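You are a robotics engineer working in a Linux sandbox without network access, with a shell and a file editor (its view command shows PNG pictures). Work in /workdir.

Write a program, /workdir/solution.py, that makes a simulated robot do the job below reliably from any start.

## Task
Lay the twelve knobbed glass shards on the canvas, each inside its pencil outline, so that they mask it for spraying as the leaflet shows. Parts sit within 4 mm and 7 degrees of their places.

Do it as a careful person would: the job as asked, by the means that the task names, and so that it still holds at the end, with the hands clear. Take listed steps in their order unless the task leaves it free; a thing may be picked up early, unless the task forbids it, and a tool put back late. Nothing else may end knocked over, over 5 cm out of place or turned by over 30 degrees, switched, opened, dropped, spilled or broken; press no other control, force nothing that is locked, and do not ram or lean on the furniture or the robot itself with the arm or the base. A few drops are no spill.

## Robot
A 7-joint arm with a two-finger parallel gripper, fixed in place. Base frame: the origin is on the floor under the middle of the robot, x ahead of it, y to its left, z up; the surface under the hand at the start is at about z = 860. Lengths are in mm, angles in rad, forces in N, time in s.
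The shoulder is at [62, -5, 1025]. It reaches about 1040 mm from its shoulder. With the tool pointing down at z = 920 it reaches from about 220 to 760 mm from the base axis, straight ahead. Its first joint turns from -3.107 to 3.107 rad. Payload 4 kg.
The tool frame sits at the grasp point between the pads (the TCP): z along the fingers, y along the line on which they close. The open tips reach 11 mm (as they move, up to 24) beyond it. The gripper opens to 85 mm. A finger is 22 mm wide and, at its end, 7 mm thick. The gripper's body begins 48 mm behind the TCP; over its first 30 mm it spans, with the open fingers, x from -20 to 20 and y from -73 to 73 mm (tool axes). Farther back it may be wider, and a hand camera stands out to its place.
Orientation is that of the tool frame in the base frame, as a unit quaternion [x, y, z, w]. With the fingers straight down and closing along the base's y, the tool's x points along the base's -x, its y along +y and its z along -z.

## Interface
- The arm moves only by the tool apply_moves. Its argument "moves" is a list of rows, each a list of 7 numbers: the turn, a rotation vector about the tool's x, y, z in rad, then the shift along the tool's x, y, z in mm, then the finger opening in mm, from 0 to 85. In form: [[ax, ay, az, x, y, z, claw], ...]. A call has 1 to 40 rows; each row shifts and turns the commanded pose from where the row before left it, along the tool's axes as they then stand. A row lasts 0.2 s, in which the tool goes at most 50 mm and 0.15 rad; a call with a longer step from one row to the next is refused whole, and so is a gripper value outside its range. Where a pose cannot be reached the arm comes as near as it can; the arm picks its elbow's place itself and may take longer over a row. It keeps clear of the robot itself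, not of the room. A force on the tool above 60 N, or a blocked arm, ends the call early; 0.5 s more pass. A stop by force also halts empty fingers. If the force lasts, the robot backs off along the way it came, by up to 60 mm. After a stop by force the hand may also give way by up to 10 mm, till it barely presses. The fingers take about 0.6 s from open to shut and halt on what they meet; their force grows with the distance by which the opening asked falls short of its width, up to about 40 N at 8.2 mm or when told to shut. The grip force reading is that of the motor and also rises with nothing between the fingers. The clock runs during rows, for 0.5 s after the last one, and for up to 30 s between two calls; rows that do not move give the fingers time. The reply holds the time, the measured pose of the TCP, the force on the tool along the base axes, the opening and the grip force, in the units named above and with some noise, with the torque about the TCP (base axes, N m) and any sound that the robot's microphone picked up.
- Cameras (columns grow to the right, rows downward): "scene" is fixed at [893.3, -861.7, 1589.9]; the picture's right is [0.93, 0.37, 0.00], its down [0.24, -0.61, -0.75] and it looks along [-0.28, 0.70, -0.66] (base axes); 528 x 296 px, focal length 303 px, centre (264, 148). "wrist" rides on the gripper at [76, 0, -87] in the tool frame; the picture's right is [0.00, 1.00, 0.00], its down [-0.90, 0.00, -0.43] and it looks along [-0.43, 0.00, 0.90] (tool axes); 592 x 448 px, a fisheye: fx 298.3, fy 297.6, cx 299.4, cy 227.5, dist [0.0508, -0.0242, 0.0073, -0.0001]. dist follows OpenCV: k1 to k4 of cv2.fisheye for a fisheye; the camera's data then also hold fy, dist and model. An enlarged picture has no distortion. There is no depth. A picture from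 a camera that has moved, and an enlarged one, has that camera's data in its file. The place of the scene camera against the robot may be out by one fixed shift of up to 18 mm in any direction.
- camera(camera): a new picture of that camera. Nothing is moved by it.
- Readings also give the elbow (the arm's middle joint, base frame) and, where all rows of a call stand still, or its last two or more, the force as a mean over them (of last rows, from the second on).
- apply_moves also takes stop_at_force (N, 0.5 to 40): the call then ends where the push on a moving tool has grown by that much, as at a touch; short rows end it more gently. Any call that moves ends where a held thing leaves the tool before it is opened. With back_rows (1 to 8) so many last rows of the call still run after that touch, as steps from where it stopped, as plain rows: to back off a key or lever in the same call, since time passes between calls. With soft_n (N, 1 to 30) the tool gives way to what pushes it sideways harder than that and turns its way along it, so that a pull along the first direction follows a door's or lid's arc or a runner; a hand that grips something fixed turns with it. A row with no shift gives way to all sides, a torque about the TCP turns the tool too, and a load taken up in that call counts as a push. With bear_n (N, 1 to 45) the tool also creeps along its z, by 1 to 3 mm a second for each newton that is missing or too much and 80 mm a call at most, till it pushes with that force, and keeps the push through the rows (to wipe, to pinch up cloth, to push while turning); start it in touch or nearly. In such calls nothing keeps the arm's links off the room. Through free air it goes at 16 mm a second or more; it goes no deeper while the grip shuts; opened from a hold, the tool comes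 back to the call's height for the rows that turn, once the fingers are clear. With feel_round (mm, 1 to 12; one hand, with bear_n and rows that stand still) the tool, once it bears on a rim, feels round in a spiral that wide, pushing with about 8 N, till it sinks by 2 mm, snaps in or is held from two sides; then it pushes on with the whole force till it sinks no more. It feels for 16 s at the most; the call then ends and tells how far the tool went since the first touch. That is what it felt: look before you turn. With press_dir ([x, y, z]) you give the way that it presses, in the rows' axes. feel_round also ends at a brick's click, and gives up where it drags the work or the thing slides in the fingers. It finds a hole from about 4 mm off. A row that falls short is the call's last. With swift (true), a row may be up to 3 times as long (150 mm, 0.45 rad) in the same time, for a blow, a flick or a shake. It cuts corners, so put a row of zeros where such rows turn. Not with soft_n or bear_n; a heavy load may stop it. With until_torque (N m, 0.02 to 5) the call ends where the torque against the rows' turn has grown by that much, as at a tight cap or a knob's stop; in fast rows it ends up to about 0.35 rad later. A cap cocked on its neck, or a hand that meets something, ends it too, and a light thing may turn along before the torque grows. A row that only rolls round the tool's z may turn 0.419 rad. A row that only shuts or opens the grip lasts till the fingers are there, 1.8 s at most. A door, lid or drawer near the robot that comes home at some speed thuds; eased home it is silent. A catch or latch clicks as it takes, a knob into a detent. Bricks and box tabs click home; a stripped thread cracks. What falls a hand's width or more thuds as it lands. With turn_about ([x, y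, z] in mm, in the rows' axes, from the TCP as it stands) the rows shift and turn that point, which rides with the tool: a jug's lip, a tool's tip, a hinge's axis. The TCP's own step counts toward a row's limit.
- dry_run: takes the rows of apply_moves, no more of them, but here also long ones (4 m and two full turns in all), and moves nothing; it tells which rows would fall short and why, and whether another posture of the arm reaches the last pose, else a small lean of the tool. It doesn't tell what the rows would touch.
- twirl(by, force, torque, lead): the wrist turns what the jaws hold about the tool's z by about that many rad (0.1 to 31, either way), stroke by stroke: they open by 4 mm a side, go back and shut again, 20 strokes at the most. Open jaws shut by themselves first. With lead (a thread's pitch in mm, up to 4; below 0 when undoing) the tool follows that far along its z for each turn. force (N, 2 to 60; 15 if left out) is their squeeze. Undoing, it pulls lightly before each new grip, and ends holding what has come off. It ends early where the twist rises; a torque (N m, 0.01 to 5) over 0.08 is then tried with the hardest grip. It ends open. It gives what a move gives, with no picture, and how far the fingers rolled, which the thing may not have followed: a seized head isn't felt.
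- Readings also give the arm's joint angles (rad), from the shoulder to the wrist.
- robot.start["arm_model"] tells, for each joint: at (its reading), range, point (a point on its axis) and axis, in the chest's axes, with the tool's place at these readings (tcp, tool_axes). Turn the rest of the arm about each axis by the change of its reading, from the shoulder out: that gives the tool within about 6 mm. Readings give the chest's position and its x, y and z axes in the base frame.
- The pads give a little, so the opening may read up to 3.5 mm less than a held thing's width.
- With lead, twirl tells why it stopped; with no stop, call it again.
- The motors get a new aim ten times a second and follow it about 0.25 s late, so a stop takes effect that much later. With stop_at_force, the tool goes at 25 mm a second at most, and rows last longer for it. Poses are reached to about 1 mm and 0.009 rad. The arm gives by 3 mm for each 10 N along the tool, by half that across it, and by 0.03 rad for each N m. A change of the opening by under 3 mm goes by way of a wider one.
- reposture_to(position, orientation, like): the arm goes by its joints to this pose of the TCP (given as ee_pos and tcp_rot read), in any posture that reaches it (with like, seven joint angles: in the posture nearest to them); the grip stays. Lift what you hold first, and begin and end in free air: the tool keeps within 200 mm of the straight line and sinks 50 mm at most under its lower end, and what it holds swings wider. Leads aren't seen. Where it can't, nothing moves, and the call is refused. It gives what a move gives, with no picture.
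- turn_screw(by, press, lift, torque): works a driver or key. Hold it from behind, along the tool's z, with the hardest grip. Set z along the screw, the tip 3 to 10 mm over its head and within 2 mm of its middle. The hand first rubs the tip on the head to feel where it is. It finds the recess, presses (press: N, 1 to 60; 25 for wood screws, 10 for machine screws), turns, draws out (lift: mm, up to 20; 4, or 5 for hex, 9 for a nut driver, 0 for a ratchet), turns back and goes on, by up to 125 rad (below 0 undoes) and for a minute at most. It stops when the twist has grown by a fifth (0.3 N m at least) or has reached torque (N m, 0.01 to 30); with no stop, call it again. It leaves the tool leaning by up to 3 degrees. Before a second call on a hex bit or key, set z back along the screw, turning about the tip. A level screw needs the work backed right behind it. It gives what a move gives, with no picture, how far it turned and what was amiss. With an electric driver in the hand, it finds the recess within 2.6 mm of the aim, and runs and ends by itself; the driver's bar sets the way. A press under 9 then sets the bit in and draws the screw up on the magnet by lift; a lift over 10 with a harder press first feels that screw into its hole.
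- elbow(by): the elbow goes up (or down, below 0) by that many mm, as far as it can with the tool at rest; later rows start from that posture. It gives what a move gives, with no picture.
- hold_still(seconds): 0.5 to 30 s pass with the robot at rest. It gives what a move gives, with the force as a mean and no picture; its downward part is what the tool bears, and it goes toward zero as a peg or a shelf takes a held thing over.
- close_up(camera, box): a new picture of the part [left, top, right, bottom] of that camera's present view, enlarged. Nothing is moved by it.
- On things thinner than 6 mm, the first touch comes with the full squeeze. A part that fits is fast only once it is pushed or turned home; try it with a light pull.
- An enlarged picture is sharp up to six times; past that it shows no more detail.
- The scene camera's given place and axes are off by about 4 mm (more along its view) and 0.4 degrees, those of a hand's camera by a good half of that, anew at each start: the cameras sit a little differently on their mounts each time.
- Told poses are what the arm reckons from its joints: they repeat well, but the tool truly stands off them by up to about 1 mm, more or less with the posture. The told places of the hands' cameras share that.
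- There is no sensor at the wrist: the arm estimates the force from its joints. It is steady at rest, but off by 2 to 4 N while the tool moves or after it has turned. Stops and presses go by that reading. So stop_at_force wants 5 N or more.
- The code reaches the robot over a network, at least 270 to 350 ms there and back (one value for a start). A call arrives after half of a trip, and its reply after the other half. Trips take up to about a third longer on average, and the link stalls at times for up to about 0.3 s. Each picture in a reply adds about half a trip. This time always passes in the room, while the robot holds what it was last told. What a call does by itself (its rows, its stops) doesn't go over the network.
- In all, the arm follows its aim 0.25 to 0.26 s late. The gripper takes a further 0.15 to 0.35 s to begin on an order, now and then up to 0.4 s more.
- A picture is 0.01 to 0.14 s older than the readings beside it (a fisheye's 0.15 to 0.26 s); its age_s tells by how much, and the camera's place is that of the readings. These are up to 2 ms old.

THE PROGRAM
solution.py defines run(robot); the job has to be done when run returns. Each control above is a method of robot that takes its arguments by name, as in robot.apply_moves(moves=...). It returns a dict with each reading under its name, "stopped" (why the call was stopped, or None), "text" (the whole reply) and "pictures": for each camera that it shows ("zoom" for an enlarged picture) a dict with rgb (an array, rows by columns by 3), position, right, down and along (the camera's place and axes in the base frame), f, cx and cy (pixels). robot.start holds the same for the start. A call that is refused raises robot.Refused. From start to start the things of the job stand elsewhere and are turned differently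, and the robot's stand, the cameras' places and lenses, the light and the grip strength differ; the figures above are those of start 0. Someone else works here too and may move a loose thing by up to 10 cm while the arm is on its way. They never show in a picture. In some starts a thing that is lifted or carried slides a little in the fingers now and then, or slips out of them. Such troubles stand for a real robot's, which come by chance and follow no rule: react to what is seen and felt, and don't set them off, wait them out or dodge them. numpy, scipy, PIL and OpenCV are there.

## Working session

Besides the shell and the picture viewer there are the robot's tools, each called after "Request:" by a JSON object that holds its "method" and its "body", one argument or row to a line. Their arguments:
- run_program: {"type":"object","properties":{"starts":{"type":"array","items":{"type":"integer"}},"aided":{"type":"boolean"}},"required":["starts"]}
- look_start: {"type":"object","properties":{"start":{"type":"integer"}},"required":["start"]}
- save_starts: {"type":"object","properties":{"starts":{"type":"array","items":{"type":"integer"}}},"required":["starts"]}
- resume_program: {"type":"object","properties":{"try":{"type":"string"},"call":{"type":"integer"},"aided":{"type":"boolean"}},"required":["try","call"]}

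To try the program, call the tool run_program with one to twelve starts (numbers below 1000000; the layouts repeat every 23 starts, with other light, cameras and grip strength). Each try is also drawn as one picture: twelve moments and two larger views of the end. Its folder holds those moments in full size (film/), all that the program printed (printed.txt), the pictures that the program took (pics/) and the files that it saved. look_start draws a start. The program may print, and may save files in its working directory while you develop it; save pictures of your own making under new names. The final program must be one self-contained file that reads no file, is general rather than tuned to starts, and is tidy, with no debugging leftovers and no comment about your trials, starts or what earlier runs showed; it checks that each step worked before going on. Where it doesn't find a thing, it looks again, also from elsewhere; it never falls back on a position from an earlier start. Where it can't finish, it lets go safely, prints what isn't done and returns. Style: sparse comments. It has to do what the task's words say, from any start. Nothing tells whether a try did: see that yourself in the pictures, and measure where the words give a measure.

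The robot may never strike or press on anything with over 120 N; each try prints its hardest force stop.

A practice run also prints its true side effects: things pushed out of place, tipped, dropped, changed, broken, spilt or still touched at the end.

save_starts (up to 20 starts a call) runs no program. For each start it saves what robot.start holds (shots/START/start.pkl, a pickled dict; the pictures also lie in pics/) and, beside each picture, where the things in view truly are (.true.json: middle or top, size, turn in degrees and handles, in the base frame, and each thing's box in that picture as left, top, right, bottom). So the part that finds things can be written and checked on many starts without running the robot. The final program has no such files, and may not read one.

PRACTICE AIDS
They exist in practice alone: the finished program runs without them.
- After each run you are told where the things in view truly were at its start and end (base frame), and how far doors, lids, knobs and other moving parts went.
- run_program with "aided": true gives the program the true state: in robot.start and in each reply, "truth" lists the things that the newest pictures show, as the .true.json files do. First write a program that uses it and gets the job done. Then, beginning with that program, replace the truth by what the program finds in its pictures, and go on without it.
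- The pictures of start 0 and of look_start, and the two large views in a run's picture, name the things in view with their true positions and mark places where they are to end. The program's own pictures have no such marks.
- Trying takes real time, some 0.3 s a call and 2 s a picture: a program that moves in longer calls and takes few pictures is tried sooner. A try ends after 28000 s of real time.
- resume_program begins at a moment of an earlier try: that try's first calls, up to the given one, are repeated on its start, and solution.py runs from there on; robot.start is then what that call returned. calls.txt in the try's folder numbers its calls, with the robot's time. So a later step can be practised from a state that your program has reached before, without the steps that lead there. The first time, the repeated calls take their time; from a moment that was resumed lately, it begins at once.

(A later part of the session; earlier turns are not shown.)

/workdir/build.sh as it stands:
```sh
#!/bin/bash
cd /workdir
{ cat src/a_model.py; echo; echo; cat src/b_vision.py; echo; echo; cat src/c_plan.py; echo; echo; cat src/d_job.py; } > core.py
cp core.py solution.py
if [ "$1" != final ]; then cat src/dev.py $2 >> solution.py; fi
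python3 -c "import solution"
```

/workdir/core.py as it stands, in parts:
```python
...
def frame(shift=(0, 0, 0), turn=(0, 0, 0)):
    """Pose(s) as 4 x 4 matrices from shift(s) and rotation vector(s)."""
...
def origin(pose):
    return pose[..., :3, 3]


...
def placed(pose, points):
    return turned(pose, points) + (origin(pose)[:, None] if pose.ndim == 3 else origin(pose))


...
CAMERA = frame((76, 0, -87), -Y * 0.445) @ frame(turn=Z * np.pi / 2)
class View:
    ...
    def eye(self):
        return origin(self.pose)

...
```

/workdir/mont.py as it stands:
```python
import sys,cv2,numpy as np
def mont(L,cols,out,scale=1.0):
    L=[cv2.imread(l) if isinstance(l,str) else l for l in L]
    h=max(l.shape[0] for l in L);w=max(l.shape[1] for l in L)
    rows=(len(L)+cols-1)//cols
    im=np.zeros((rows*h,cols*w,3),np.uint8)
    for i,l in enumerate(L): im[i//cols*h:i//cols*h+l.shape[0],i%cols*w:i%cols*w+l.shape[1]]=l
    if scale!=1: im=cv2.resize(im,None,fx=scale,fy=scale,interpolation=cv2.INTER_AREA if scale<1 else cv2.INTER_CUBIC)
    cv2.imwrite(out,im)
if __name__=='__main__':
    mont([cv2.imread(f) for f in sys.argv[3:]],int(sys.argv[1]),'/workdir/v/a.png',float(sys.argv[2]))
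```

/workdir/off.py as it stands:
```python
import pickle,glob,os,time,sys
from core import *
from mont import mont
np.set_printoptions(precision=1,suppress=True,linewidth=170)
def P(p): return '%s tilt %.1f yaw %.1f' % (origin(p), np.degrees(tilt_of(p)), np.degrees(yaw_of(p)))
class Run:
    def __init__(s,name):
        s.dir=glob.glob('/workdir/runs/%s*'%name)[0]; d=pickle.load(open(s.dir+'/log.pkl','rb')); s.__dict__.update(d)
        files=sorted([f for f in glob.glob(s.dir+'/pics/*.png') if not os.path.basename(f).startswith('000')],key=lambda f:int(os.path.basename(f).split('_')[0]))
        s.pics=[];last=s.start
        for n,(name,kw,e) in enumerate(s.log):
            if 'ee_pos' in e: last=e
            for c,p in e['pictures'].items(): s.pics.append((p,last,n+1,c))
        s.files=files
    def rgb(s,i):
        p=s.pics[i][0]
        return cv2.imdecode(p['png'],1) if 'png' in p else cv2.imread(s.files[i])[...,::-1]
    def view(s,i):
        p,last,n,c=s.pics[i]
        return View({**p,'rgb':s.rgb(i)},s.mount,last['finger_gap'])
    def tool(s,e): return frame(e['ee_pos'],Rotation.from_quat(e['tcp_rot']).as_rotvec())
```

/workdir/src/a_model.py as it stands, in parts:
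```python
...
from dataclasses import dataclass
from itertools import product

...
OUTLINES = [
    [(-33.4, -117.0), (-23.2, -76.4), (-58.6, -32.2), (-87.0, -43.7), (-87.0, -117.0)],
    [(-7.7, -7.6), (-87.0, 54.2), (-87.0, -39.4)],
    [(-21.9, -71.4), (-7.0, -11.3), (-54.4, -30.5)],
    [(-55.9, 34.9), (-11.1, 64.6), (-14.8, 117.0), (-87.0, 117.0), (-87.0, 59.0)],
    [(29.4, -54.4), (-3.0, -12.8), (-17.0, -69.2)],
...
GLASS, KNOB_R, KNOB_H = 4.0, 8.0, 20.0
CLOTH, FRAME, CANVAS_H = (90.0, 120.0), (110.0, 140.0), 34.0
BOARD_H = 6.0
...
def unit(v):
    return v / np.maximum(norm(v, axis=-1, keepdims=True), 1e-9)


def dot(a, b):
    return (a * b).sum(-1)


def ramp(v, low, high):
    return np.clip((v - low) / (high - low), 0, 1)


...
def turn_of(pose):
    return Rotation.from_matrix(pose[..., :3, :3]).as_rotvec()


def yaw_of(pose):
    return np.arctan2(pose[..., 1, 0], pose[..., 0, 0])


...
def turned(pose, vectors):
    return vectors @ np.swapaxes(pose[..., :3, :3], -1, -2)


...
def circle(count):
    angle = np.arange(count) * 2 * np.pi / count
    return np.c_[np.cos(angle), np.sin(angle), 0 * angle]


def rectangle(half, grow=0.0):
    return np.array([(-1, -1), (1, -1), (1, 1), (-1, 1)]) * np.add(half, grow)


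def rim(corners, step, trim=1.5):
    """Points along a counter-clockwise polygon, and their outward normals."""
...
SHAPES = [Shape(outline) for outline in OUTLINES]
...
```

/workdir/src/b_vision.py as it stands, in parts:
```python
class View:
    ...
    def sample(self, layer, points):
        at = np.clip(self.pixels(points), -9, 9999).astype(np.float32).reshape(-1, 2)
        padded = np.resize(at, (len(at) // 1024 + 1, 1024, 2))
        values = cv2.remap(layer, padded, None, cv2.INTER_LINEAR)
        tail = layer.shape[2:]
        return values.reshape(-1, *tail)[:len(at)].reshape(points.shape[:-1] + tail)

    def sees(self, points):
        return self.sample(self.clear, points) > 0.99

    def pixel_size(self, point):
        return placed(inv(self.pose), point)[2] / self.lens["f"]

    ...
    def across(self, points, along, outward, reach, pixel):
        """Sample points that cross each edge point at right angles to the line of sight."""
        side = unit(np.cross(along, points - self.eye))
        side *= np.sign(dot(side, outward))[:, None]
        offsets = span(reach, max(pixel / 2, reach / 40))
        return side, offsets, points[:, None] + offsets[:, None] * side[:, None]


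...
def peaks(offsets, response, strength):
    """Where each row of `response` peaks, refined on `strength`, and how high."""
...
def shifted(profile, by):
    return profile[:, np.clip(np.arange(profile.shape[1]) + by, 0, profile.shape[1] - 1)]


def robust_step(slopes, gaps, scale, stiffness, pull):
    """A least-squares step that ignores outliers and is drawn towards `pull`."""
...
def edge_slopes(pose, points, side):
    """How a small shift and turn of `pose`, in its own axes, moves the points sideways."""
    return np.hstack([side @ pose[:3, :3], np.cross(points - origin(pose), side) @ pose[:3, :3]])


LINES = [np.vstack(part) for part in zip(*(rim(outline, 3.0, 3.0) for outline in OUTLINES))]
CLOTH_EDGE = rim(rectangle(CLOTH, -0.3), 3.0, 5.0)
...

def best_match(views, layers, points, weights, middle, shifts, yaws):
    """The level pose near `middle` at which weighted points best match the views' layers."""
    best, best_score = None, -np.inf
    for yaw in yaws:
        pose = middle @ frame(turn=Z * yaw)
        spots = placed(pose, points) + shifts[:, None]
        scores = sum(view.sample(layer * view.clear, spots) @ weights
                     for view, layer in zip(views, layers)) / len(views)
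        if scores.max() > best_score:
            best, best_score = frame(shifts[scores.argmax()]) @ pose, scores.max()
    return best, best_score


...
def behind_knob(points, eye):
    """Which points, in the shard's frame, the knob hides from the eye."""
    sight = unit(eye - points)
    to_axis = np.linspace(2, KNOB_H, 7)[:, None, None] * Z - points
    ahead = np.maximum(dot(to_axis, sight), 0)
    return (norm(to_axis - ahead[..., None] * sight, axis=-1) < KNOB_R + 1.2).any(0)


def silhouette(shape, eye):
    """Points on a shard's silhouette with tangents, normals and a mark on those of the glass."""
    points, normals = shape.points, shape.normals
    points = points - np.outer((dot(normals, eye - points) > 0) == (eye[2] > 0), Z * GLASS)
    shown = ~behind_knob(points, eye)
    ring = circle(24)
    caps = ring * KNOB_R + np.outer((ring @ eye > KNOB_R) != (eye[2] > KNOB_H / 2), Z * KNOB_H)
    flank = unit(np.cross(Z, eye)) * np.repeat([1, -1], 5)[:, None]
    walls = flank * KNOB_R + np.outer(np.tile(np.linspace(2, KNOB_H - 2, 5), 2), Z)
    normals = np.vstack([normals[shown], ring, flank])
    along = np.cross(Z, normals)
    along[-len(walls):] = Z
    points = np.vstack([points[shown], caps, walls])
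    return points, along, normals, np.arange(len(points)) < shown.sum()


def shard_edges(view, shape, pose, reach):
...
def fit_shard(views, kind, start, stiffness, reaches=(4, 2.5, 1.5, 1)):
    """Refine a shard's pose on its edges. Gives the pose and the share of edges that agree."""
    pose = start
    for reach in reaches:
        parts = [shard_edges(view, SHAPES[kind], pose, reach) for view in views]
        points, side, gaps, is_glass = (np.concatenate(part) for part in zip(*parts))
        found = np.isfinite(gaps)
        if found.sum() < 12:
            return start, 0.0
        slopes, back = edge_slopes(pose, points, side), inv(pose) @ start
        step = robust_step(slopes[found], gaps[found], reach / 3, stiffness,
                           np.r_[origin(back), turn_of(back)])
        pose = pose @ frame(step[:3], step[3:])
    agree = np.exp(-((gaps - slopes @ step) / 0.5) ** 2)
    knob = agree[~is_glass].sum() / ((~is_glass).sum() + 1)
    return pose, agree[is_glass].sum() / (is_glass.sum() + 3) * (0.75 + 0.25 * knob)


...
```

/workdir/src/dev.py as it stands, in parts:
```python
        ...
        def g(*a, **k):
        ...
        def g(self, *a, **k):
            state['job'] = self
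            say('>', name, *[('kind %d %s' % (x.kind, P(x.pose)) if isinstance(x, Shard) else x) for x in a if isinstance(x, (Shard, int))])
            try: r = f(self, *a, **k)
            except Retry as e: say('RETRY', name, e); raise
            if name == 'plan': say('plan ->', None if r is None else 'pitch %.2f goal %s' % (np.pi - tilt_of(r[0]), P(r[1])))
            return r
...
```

```bash
cd /workdir && grep -E "^\[(3[0-9][0-9]|[0-9]{1,2}|[12][0-9][0-9])\] " runs/006_start3/dev.txt | grep -oE "^\[[0-9]+\].*arm -?[0-9]+ dz -?[0-9]+" | sed -E 's/^(\[[0-9]+\]).*arm (-?[0-9]+) dz (-?[0-9]+)/\2 \3 \1/' | sort -n | head -12; grep -E "^\[(36[0-6])\]" runs/006_start3/dev.txt | cut -c1-260; grep -E "^\[(4[6-9]|5[0-4]|6[5-9]|7[0-6])\]" runs/006_start3/dev.txt | cut -c1-130
```

```text
-40 -73 [370]
-40 -73 [371]
-34 -69 [372]
-31 -70 [368]
-19 -64 [363]
-17 -64 [364]
-10 -61 [365]
-2 -23 [341]
-2 -24 [343]
-2 -24 [344]
0 -28 [366]
2 -118 [373]
[361]    apply_moves 9 t 540.2 [573.7, -441.1, 941.9] F [-0.6, 0.4, 1.0] gap 29.4 arm 85 dz -6 j [-0.59, 0.65, 0.39, 1.52, -0.92, 0.64, 1.13]  
[362] identify pics [133, 134] [(7, 0.87, '[ 648.1 -469.7  869.9] tilt 1.0 yaw 44.6'), (9, 0.45, '')] 0.4s
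[362] > plan kind 7 [ 648.1 -469.7  869.9] tilt 1.0 yaw 44.6
[362] plan -> pitch 0.62 goal [572.3 -94.7 896.3] tilt 0.1 yaw -0.0
[362] > pick kind 7 [ 648.1 -469.7  869.9] tilt 1.0 yaw 44.6
[363]    apply_moves 17 t 545.0 [640.8, -459.5, 933.0] F [-0.6, 0.6, -1.3] gap 29.4 arm -19 dz -64 j [-0.07, 1.01, 1.07, 1.15, -0.66, 0.83, -0.31] STOP stopped in row 16: the arm was blocked (upper arm on something outside); the commanded pose is now the measu
[363] RETRY pick stopped on the way: stopped in row 16: the arm was blocked (upper arm on something outside); the commanded pose is now the measured one
[363] > let_go
[364]    apply_moves 2 t 546.6 [639.5, -461.4, 940.2] F [-1.0, -0.6, 4.9] gap 22.9 arm -17 dz -64 j [-0.07, 1.0, 1.07, 1.15, -0.66, 0.83, -0.3]  
[365]    apply_moves 5 t 548.5 [639.9, -461.7, 970.0] F [-1.1, -0.3, 1.8] gap 22.9 arm -10 dz -61 j [-0.08, 0.97, 1.08, 1.11, -0.64, 0.9, -0.32]  
[365] > examine kind 7 [ 648.1 -469.7  869.9] tilt 1.0 yaw 44.6
[366]    apply_moves 8 t 550.9 [619.6, -428.5, 967.9] F [-1.5, -1.4, 1.9] gap 29.4 arm 0 dz -28 j [-0.35, 0.96, 0.86, 0.76, -0.66, 1.39, -0.07]  
[46] fit_shard pics [22] kind 0 [ 504.6 -210.4  930.5] tilt 0.7 yaw -0.2 s=0.83 moved 1.6 0.0s
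[47]    apply_moves 5 t 90.6 [504.7, -208.4, 929.4] F [-0.6, -0.1, 1.5] gap 16.4 arm 71 dz -24 j [0.06, 0.61, 0.81, 1.57, -0.48, 1
[48] fit_shard pics [23] kind 0 [ 504.6 -209.4  902.7] tilt 0.6 yaw -0.2 s=0.86 moved 1.2 0.0s
[49]    apply_moves 6 t 93.0 [505.2, -208.0, 923.7] F [1.3, -0.5, 0.7] gap 16.4 arm 68 dz -24 j [0.06, 0.63, 0.81, 1.57, -0.48, 1.
[50] fit_shard pics [24] kind 0 [ 505.3 -210.   897.2] tilt 0.1 yaw -0.1 s=0.84 moved 1.1 0.0s
[51]    apply_moves 2 t 95.1 [505.2, -208.1, 922.4] F [1.0, -0.4, -2.1] gap 22.9 arm 68 dz -24 j [0.06, 0.63, 0.81, 1.57, -0.48, 1
[52]    apply_moves 5 t 96.9 [505.2, -207.6, 952.6] F [1.4, -0.4, -3.2] gap 22.9 arm 76 dz -23 j [0.07, 0.59, 0.82, 1.52, -0.44, 1
[52] > examine kind 0 [ 505.3 -210.   897.2] tilt 0.1 yaw -0.1
[53]    apply_moves 4 t 98.5 [468.0, -176.4, 995.9] F [0.6, -1.6, -1.7] gap 29.4 arm 130 dz -11 j [0.38, 0.32, 0.96, 1.8, -0.26, 0
[54] fit_shard pics [25] kind 0 [ 505.2 -209.4  896.7] tilt 0.6 yaw -0.0 s=0.86 moved 0.8 0.0s
[54] > lay 1
[54] > examine kind 1 [567.2  91.6 865.8] tilt 0.7 yaw -22.2
[65] fit_shard pics [29] kind 1 [ 504.7 -127.3  929.8] tilt 0.4 yaw -0.2 s=0.82 moved 1.4 0.0s
[66]    apply_moves 5 t 120.6 [502.3, -127.9, 929.3] F [-1.3, -0.5, 0.5] gap 16.4 arm 92 dz -11 j [0.12, 0.52, 0.6, 1.65, -0.32, 1
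[67] fit_shard pics [30] kind 1 [ 503.3 -127.6  903.6] tilt 0.2 yaw 0.3 s=0.93 moved 0.6 0.0s
[68]    apply_moves 6 t 123.0 [503.5, -127.6, 922.5] F [-1.1, 0.4, 3.3] gap 16.4 arm 91 dz -10 j [0.11, 0.52, 0.6, 1.66, -0.33, 1.
[69] fit_shard pics [31] kind 1 [ 504.6 -127.   896.9] tilt 0.5 yaw -0.3 s=0.94 moved 0.4 0.0s
[70]    apply_moves 2 t 124.7 [503.1, -127.1, 927.4] F [0.3, -0.4, -1.5] gap 16.4 arm 92 dz -10 j [0.12, 0.52, 0.6, 1.65, -0.33, 1
[71]    apply_moves 6 t 126.7 [503.0, -128.2, 922.0] F [1.7, -0.5, 4.0] gap 16.4 arm 91 dz -10 j [0.1, 0.52, 0.59, 1.67, -0.34, 1.
[72] fit_shard pics [32] kind 1 [ 504.4 -127.3  897.2] tilt 1.1 yaw 0.2 s=0.91 moved 0.8 0.0s
[73]    apply_moves 2 t 128.8 [502.8, -128.3, 921.5] F [1.9, 0.0, 1.8] gap 22.9 arm 91 dz -10 j [0.1, 0.52, 0.59, 1.67, -0.34, 1.0
[74]    apply_moves 5 t 130.6 [502.4, -127.9, 951.3] F [1.7, 0.3, 0.5] gap 22.9 arm 99 dz -9 j [0.11, 0.48, 0.6, 1.62, -0.31, 1.13
[74] > examine kind 1 [ 504.4 -127.3  897.2] tilt 1.1 yaw 0.2
[75]    apply_moves 5 t 132.4 [454.3, -128.3, 995.7] F [3.1, -0.3, 0.3] gap 29.4 arm 148 dz -1 j [0.18, 0.19, 0.66, 1.88, -0.27, 0
[76] fit_shard pics [33] kind 1 [ 504.8 -128.   895.4] tilt 0.3 yaw 0.2 s=0.79 moved 2.0 0.0s
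[76] > lay 2
[76] > examine kind 2 [ 720.2 -203.2  868.6] tilt 0.8 yaw 100.0
```

```bash
cd /workdir && python3 - <<'E'
from off import *
np.set_printoptions(precision=2)
for i in range(0,23):
    s=pickle.load(open(f'shots/{i}/start.pkl','rb')); p=s['pictures']['wrist']
    T=frame(s['ee_pos'],Rotation.from_quat(s['tcp_rot']).as_rotvec())
    ax=np.column_stack([p[k] for k in('right','down','along')])
    print(i,placed(inv(T),p['position']),Rotation.from_matrix((T@CAMERA)[:3,:3].T@ax).as_rotvec()*1000,p['f'],s['chest position'],np.add(s['arm_model']['tcp'],s['chest position'])-s['ee_pos'],s['chest axes'][0])
for d in ('004_start3','005_start9'):
    L=pickle.load(open(f'runs/{d}/log.pkl','rb'));A=[];b=[]
    for tag,r in L:
        if 'at' in r:
            T=frame(r['at'][0],Rotation.from_quat(r['at'][1]).as_rotvec()); p=list(r['pictures'].values())[0]
            A.append(np.hstack([T[:3,:3],np.eye(3)])); b.append(p['position']-origin(T))
    A=np.array(A);b=np.array(b);print(d,len(A),np.linalg.lstsq(A.reshape(-1,6),b.ravel(),rcond=None)[0])
E
```

```text
0 [ 75.05   0.92 -87.1 ] [ 0.29 -1.87  0.39] 298.3 [-0.0, 0.0, 1024.7] [ 0.2 -0.2 -0.1] [1.0, 0.0004, 0.0]
1 [ 74.8    0.15 -87.2 ] [ 0.72 -1.7  -1.75] 298.3 [0.1, 0.1, 1025.0] [0.  0.  0.2] [1.0, 0.0004, 0.0]
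2 [ 74.93  -0.08 -87.05] [ 1.6  -0.99  0.53] 298.3 [-0.2, 0.1, 1024.7] [-0.3 -0.1 -0.1] [1.0, 0.0004, 0.0]
3 [ 76.5   -0.35 -87.1 ] [ 0.09 -0.74  0.32] 298.3 [0.1, 0.1, 1024.7] [ 0.4 -0.2 -0.3] [1.0, 0.0004, 0.0]
4 [ 76.3   -0.55 -87.1 ] [-0.47 -0.35  1.14] 298.3 [-0.1, 0.1, 1024.7] [-0.3  0.1 -0.2] [1.0, 0.0004, 0.0]
5 [ 74.8  -0.4 -87.3] [ 1.84 -0.1   0.67] 298.3 [0.2, 0.1, 1024.7] [ 0.4 -0.1 -0.1] [1.0, 0.0004, 0.0]
6 [ 75.43   0.8  -87.55] [1.47 0.51 2.17] 298.3 [0.0, 0.1, 1024.8] [-0.1 -0.1  0.1] [1.0, 0.0004, 0.0]
7 [ 75.4   -0.95 -87.1 ] [0.76 0.01 1.21] 298.3 [0.1, -0.0, 1024.7] [ 0.  -0.1 -0.1] [1.0, 0.0004, 0.0]
8 [ 76.1  -0.6 -87.1] [-1.07  0.1  -1.82] 298.3 [-0.0, 0.0, 1024.8] [ 0.1  0.  -0.3] [1.0, 0.0, 0.0]
9 [ 76.53  -1.23 -86.76] [ 1.82 -1.36 -1.24] 298.3 [0.1, 0.0, 1024.8] [ 0.2 -0.3 -0.1] [1.0, 0.0004, 0.0]
10 [ 77.    -0.25 -87.4 ] [-0.49 -1.35 -0.2 ] 298.3 [0.1, 0.0, 1024.8] [-0.1 -0.3  0.1] [1.0, 0.0004, 0.0]
11 [ 75.28  -0.85 -87.15] [ 0.06 -2.64  0.88] 298.3 [-0.1, 0.0, 1024.9] [ 0.  -0.2  0. ] [1.0, 0.0004, 0.0]
12 [ 76.5  -0.4 -86.9] [-0.71  0.85 -0.08] 298.3 [0.0, 0.0, 1024.9] [-0.1  0.  -0.1] [1.0, 0.0004, 0.0]
13 [ 76.62   0.91 -87.45] [ 0.62 -1.21  0.63] 298.3 [-0.1, -0.0, 1025.0] [-0.  -0.2  0.3] [1.0, 0.0004, 0.0]
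14 [ 76.48  -0.75 -87.15] [-2.36 -1.16  0.32] 298.3 [0.1, 0.1, 1024.9] [-0.3  0.   0. ] [1.0, 0.0004, 0.0]
15 [ 76.53   0.35 -87.45] [ 1.51  0.35 -0.45] 298.3 [0.1, 0.0, 1024.9] [0.1 0.  0.1] [1.0, 0.0, 0.0]
16 [ 76.73   0.27 -87.45] [-0.77  0.01  0.87] 298.3 [-0.1, 0.1, 1024.8] [-0.1 -0.1  0.1] [1.0, 0.0004, 0.0]
17 [ 76.53  -0.6  -87.35] [ 2.18 -0.29 -1.22] 298.3 [0.0, 0.1, 1024.6] [-0.1 -0.1  0. ] [1.0, 0.0004, 0.0]
18 [ 75.85   0.9  -87.3 ] [-0.28  0.08  0.75] 298.3 [0.1, 0.1, 1024.8] [0.2 0.1 0. ] [1.0, 0.0, 0.0]
19 [ 76.4    0.45 -87.2 ] [ 0.45 -1.43  1.31] 298.3 [0.1, -0.0, 1024.7] [ 0.   0.  -0.2] [1.0, 0.0004, 0.0]
20 [ 75.7    1.23 -87.3 ] [ 3.4  -0.62  0.05] 298.3 [0.0, 0.0, 1024.7] [ 0.   0.1 -0.2] [1.0, 0.0004, 0.0]
21 [ 75.2   -1.25 -87.1 ] [ 0.31  0.13 -0.23] 298.3 [-0.1, 0.0, 1024.8] [-0.1 -0.3 -0.2] [1.0, 0.0004, 0.0]
22 [ 76.03  -1.17 -87.35] [-0.37 -0.21  0.41] 298.3 [0.1, 0.0, 1024.8] [0.3 0.  0. ] [1.0, 0.0, 0.0]
004_start3 0 [0. 0. 0. 0. 0. 0.]
005_start9 54 [ 76.74   0.11 -86.82  -0.02  -1.2   -0.1 ]
```

```bash
cd /workdir && python3 - <<'E'
import re
p='src/a_model.py'; s=open(p).read()
s=s.replace("CLOTH, FRAME, CANVAS_H = (90.0, 120.0), (110.0, 140.0), 34.0","CLOTH, FRAME, CANVAS_H, LIP = (90.0, 120.0), (110.0, 140.0), 32.0, 2.0")
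s=s.replace("from itertools import product","from itertools import accumulate, product")
open(p,'w').write(s)
p='src/b_vision.py'; s=open(p).read()
a=s.index("LINES = ["); b=s.index("def best_match")
new='''def borders(view, layer, points, along, normals, reach):
    """Where the layer ends near edge points: the points in sight, their sides and the offsets."""
    pixel = view.pixel_size(points.mean(0))
    flank = max(0.6, 2.5 * pixel)
    side, offsets, spots = view.across(points, along, normals, reach + flank, pixel)
    by = max(1, int(round(flank / (offsets[1] - offsets[0]))))
    own, colour = view.sample(layer, spots), view.sample(view.rgb, spots)
    change = unit(shifted(colour, by) - shifted(colour, -by))
    slope = np.maximum(dot(shifted(colour, 1) - shifted(colour, -1), change), 0)
    border = ramp(shifted(own, -by) - shifted(own, by), 0.3, 0.8) * (abs(offsets) <= reach)
    gaps, height = peaks(offsets, border * slope, slope)
    seen = view.sees(points - side * flank) & view.sees(points + side * flank)
    seen &= view.sees(points + side * (gaps + flank)[:, None])
    return points[seen], side[seen], np.where(height > 0.3, gaps, np.inf)[seen]


def joined(parts):
    return [np.concatenate(part) for part in zip(*parts)]


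LINES = joined(rim(outline, 3.0, 3.0) for outline in OUTLINES)


def pencil_lines(view, canvas, reach):
    """Like `borders`, for the pencil lines that nothing covers."""
    points, normals = placed(canvas, LINES[0]), turned(canvas, LINES[1])
    pixel = view.pixel_size(origin(canvas))
    flank = max(0.8, 2.2 * pixel)
    side, offsets, spots = view.across(points, np.cross(Z, normals), normals, reach + flank, pixel)
    by = int(round(flank / (offsets[1] - offsets[0])))
    blue = view.sample(view.rgb, spots)[..., 2] + 10
    dip = 1 - blue / np.minimum(shifted(blue, -by), shifted(blue, by))
    gaps, height = peaks(offsets, dip * (abs(offsets) <= reach), -blue)
    bare = view.sees(spots).all(1) & (view.sample(view.green, spots).max(1) < 0.3)
    bare &= view.sample(view.knob, spots).max(1) < 0.5
    return points[bare], side[bare], np.where(height > 0.08, gaps, np.inf)[bare]


def frame_edges(view, canvas, reach):
    """The inner and outer borders of the canvas's wooden frame."""
    eye = placed(inv(canvas), view.eye)
    inner, outward = rim(rectangle(CLOTH), 5.0, 5.0)
    inner += np.outer(dot(outward, eye - inner) > 0, Z * LIP)
    outer, normals = rim(rectangle(FRAME), 5.0, 5.0)
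    far = dot(normals, eye - outer) < 0
    points, normals = joined([(inner, -outward), (outer[far] + Z * LIP, normals[far])])
    normals = turned(canvas, normals)
    edges = borders(view, view.wood, placed(canvas, points), np.cross(Z, normals), normals, reach)
    bare = view.sample(view.green, edges[0] - edges[1]) < 0.3
    return [part[bare] for part in edges]


def fit_canvas(views, canvas, reaches=(1.5, 1.5), calibrate=False):
    """Refine the canvas's pose and, if asked, the camera's mount. Gives the pose and its support."""
    mount = views[0].mount
    stiffness = np.array([1, 1, 0.1, 1e6, 1e6, 1e3] + [1] * 3 + [3e5] * 3)
    if not calibrate:
        stiffness[2:5] = stiffness[6:] = 1e12
    for reach in reaches:
        slopes, gaps = [], []
        for view in views:
            finders = (frame_edges, pencil_lines) if reach < 2 else (frame_edges,)
            points, side, gap = joined(find(view, canvas, reach) for find in finders)
            slopes.append(np.hstack([edge_slopes(canvas, points, side),
                                     -edge_slopes(view.pose, points, side)]))
            gaps.append(gap)
        slopes, gaps = np.vstack(slopes), np.concatenate(gaps)
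        found = np.isfinite(gaps)
        pull = np.r_[np.zeros(6), -origin(mount), -turn_of(mount)] * calibrate
        step = robust_step(slopes[found], gaps[found], reach / 4, stiffness, pull)
        canvas = canvas @ frame(step[:3], step[3:6])
        if calibrate:
            mount[:] = mount @ frame(step[6:9], step[9:])
    return canvas, (abs(gaps - slopes @ step) < 0.6).sum() / (len(gaps) + 5)


'''
s=s[:a]+new+s[b:]
a=s.index("def silhouette("); b=s.index("FREE = ")
new='''def glass_edges(view, shape, pose, reach):
    eye = placed(inv(pose), view.eye)
    lower = (dot(shape.normals, eye - shape.points) > 0) == (eye[2] > 0)
    points = shape.points - np.outer(lower, Z * GLASS)
    shown = ~behind_knob(points, eye)
    normals = shape.normals[shown]
    return borders(view, view.green, placed(pose, points[shown]),
                   turned(pose, np.cross(Z, normals)), turned(pose, normals), reach)


def knob_edges(view, pose, reach):
    eye = placed(inv(pose), view.eye)
    ring = circle(24)
    caps = ring * KNOB_R + np.outer((ring @ eye > KNOB_R) != (eye[2] > KNOB_H / 2), Z * KNOB_H)
    flank = unit(np.cross(Z, eye)) * np.repeat([1, -1], 5)[:, None]
    walls = flank * KNOB_R + np.outer(np.tile(np.linspace(2, KNOB_H - 2, 5), 2), Z)
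    points, along, normals = joined([(caps, np.cross(Z, ring), ring), (walls, 0 * walls + Z, flank)])
    return borders(view, view.knob, placed(pose, points), turned(pose, along),
                   turned(pose, normals), reach)


'''
s=s[:a]+new+s[b:]
s=s.replace('''        parts = [shard_edges(view, SHAPES[kind], pose, reach) for view in views]
        points, side, gaps, is_glass = (np.concatenate(part) for part in zip(*parts))
''','''        glass = joined(glass_edges(view, SHAPES[kind], pose, reach) for view in views)
        points, side, gaps = joined([glass] + [knob_edges(view, pose, reach) for view in views])
''')
s=s.replace('''    agree = np.exp(-((gaps - slopes @ step) / 0.5) ** 2)
    knob = agree[~is_glass].sum() / ((~is_glass).sum() + 1)
    return pose, agree[is_glass].sum() / (is_glass.sum() + 3) * (0.75 + 0.25 * knob)
''','''    glass, knob = np.split(np.exp(-((gaps - slopes @ step) / 0.5) ** 2), [len(glass[0])])
    return pose, glass.sum() / (len(glass) + 3) * (0.75 + 0.25 * knob.sum() / (len(knob) + 1))
''')
open(p,'w').write(s)
E
./build.sh dev; cat > t4.py <<'E'
from off import *
R=Run(sys.argv[1])
for i in [1,2,3,4,5,6]:
    v=R.view(i); p,s,g=frame_edges(v,R.canvas,1.5); loc=placed(inv(R.canvas),p); o=(abs(loc[:,:2])>np.add(CLOTH,5)).any(1)
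    print(i,[(m.sum(),np.isfinite(g[m]).mean().round(2),np.percentile(g[m&np.isfinite(g)],[10,50,90]).round(2)) for m in (~o,o) if (m&np.isfinite(g)).any()])
for name,ids,a,r in R.fits:
    if name=='fit_shard' and abs(placed(inv(R.canvas),origin(r[0]))[:2]/CLOTH).max()<1 and ids[0]<175:
        v=R.view(ids[0]); c,s=fit_canvas([v],R.canvas); n=len(pencil_lines(v,c,1.5)[0]),len(frame_edges(v,c,1.5)[0])
        h=SHAPES[a[0]].home
        if r[0][2,3]>915 or R.pics[ids[0]][1]['finger_gap']>20 and not 57<ids[0]<118: print(ids,'k',a[0],'z %.0f'%r[0][2,3],'s %.2f'%s,n,origin(c@h)[:2]-origin(R.canvas@h)[:2],'%.1f'%np.degrees(yaw_of(c)))
E
python3 t4.py 006
```

```text
1 [(np.int64(153), np.float64(1.0), array([0.1, 0.3, 0.5]))]
2 [(np.int64(157), np.float64(1.0), array([0.2, 0.3, 0.5])), (np.int64(99), np.float64(0.23), array([-1.7, -1.7, -1. ]))]
3 [(np.int64(139), np.float64(1.0), array([0.3, 0.4, 0.5])), (np.int64(124), np.float64(0.29), array([-1.1, -0.2,  0.2]))]
4 [(np.int64(141), np.float64(1.0), array([0.4, 0.5, 0.6])), (np.int64(108), np.float64(0.32), array([1.4, 1.5, 1.5]))]
5 [(np.int64(145), np.float64(1.0), array([0.3, 0.4, 0.5])), (np.int64(131), np.float64(0.31), array([0.5, 0.5, 0.6]))]
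6 [(np.int64(148), np.float64(1.0), array([0.3, 0.4, 0.5])), (np.int64(126), np.float64(0.29), array([-0.3, -0.1,  0. ]))]
[22] k 0 z 931 s 0.79 (115, 31) [-0. -0.] -0.1
[25] k 0 z 897 s 0.80 (142, 79) [ 0.3 -0.2] -0.1
[29] k 1 z 930 s 0.93 (203, 26) [-0.1  0.1] -0.0
[33] k 1 z 895 s 0.89 (332, 76) [ 0.  -0.2] -0.1
[37] k 2 z 928 s 0.94 (73, 0) [ 0.1 -0.1] -0.1
[40] k 2 z 899 s 0.97 (176, 11) [ 0.1 -0.1] -0.0
[44] k 3 z 928 s 0.40 (12, 58) [0.4 0.6] -0.6
[47] k 3 z 897 s 0.80 (135, 89) [-0.1 -0.4] -0.0
[51] k 4 z 928 s 0.94 (120, 7) [0.1 0.3] 0.0
[55] k 4 z 899 s 0.97 (156, 0) [ 0.2 -0. ] -0.0
[56] k 4 z 900 s 0.97 (162, 0) [0. 0.] -0.0
[57] k 4 z 899 s 0.92 (61, 0) [-0.1  0.4] 0.0
[58] k 4 z 927 s 0.96 (135, 3) [0.1 0. ] 0.0
[65] k 4 z 928 s 0.96 (134, 3) [0.2 0. ] 0.0
[73] k 4 z 927 s 0.96 (133, 3) [-0.   0.1] 0.0
[79] k 4 z 927 s 0.96 (134, 3) [0.1 0. ] 0.0
[87] k 4 z 928 s 0.97 (135, 3) [0.1 0. ] 0.0
[93] k 4 z 928 s 0.96 (134, 3) [0.1 0.1] 0.1
[101] k 4 z 927 s 0.96 (134, 3) [0.1 0. ] 0.0
[107] k 4 z 928 s 0.96 (134, 3) [0.  0.2] 0.0
[113] k 4 z 928 s 0.97 (135, 3) [0.1 0. ] -0.0
[121] k 5 z 929 s 0.92 (95, 13) [-0.2  0.1] -0.1
[124] k 5 z 896 s 0.97 (159, 11) [0.  0.2] -0.0
[128] k 6 z 929 s 0.87 (160, 22) [-0.2 -0.2] -0.1
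[132] k 6 z 897 s 0.76 (122, 97) [-0.1  0.2] -0.1
[137] k 7 z 929 s 0.66 (55, 0) [ 1.4 -0.9] -1.7
[140] k 7 z 900 s 0.52 (149, 5) [-0. -1.] -1.7
[141] k 7 z 900 s 0.52 (147, 5) [ 0.1 -0.9] -1.4
[142] k 7 z 900 s 0.52 (107, 0) [-0.5 -1. ] -1.6
[143] k 7 z 928 s 0.43 (112, 6) [-0.4 -1.1] -1.6
[146] k 7 z 900 s 0.35 (146, 0) [0.8 0.2] -1.7
[147] k 7 z 900 s 0.35 (144, 0) [0.8 0.1] -1.7
[148] k 7 z 900 s 0.53 (108, 0) [-0.5 -1. ] -1.6
[149] k 7 z 928 s 0.39 (109, 6) [-0.4 -1.1] -1.6
[152] k 7 z 900 s 0.52 (147, 0) [-0.  -0.9] -1.6
[153] k 7 z 900 s 0.34 (144, 0) [0.6 0.1] -1.7
[154] k 7 z 900 s 0.50 (107, 0) [-0.4 -1. ] -1.6
[155] k 7 z 928 s 0.39 (111, 6) [-0.2 -1. ] -1.6
[158] k 7 z 900 s 0.34 (144, 0) [ 0.9 -0.1] -1.7
[159] k 7 z 900 s 0.35 (143, 0) [0.7 0.1] -1.7
[160] k 7 z 900 s 0.55 (108, 0) [-0.4 -1.1] -1.7
[161] k 7 z 928 s 0.43 (111, 6) [-0.3 -1.1] -1.6
[164] k 7 z 900 s 0.34 (146, 0) [0.9 0.1] -1.8
[165] k 7 z 900 s 0.34 (144, 0) [0.7 0.2] -1.8
[166] k 7 z 900 s 0.55 (108, 0) [-0.4 -1. ] -1.6
[167] k 7 z 929 s 0.39 (111, 6) [-0.4 -1.1] -1.6
[170] k 7 z 899 s 0.35 (144, 0) [ 0.8 -0. ] -1.8
[171] k 7 z 899 s 0.34 (144, 0) [0.8 0.1] -1.7
[172] k 7 z 899 s 0.50 (107, 0) [-0.6 -0.9] -1.6
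[173] k 7 z 928 s 0.43 (112, 6) [-0.4 -0.9] -1.6
```

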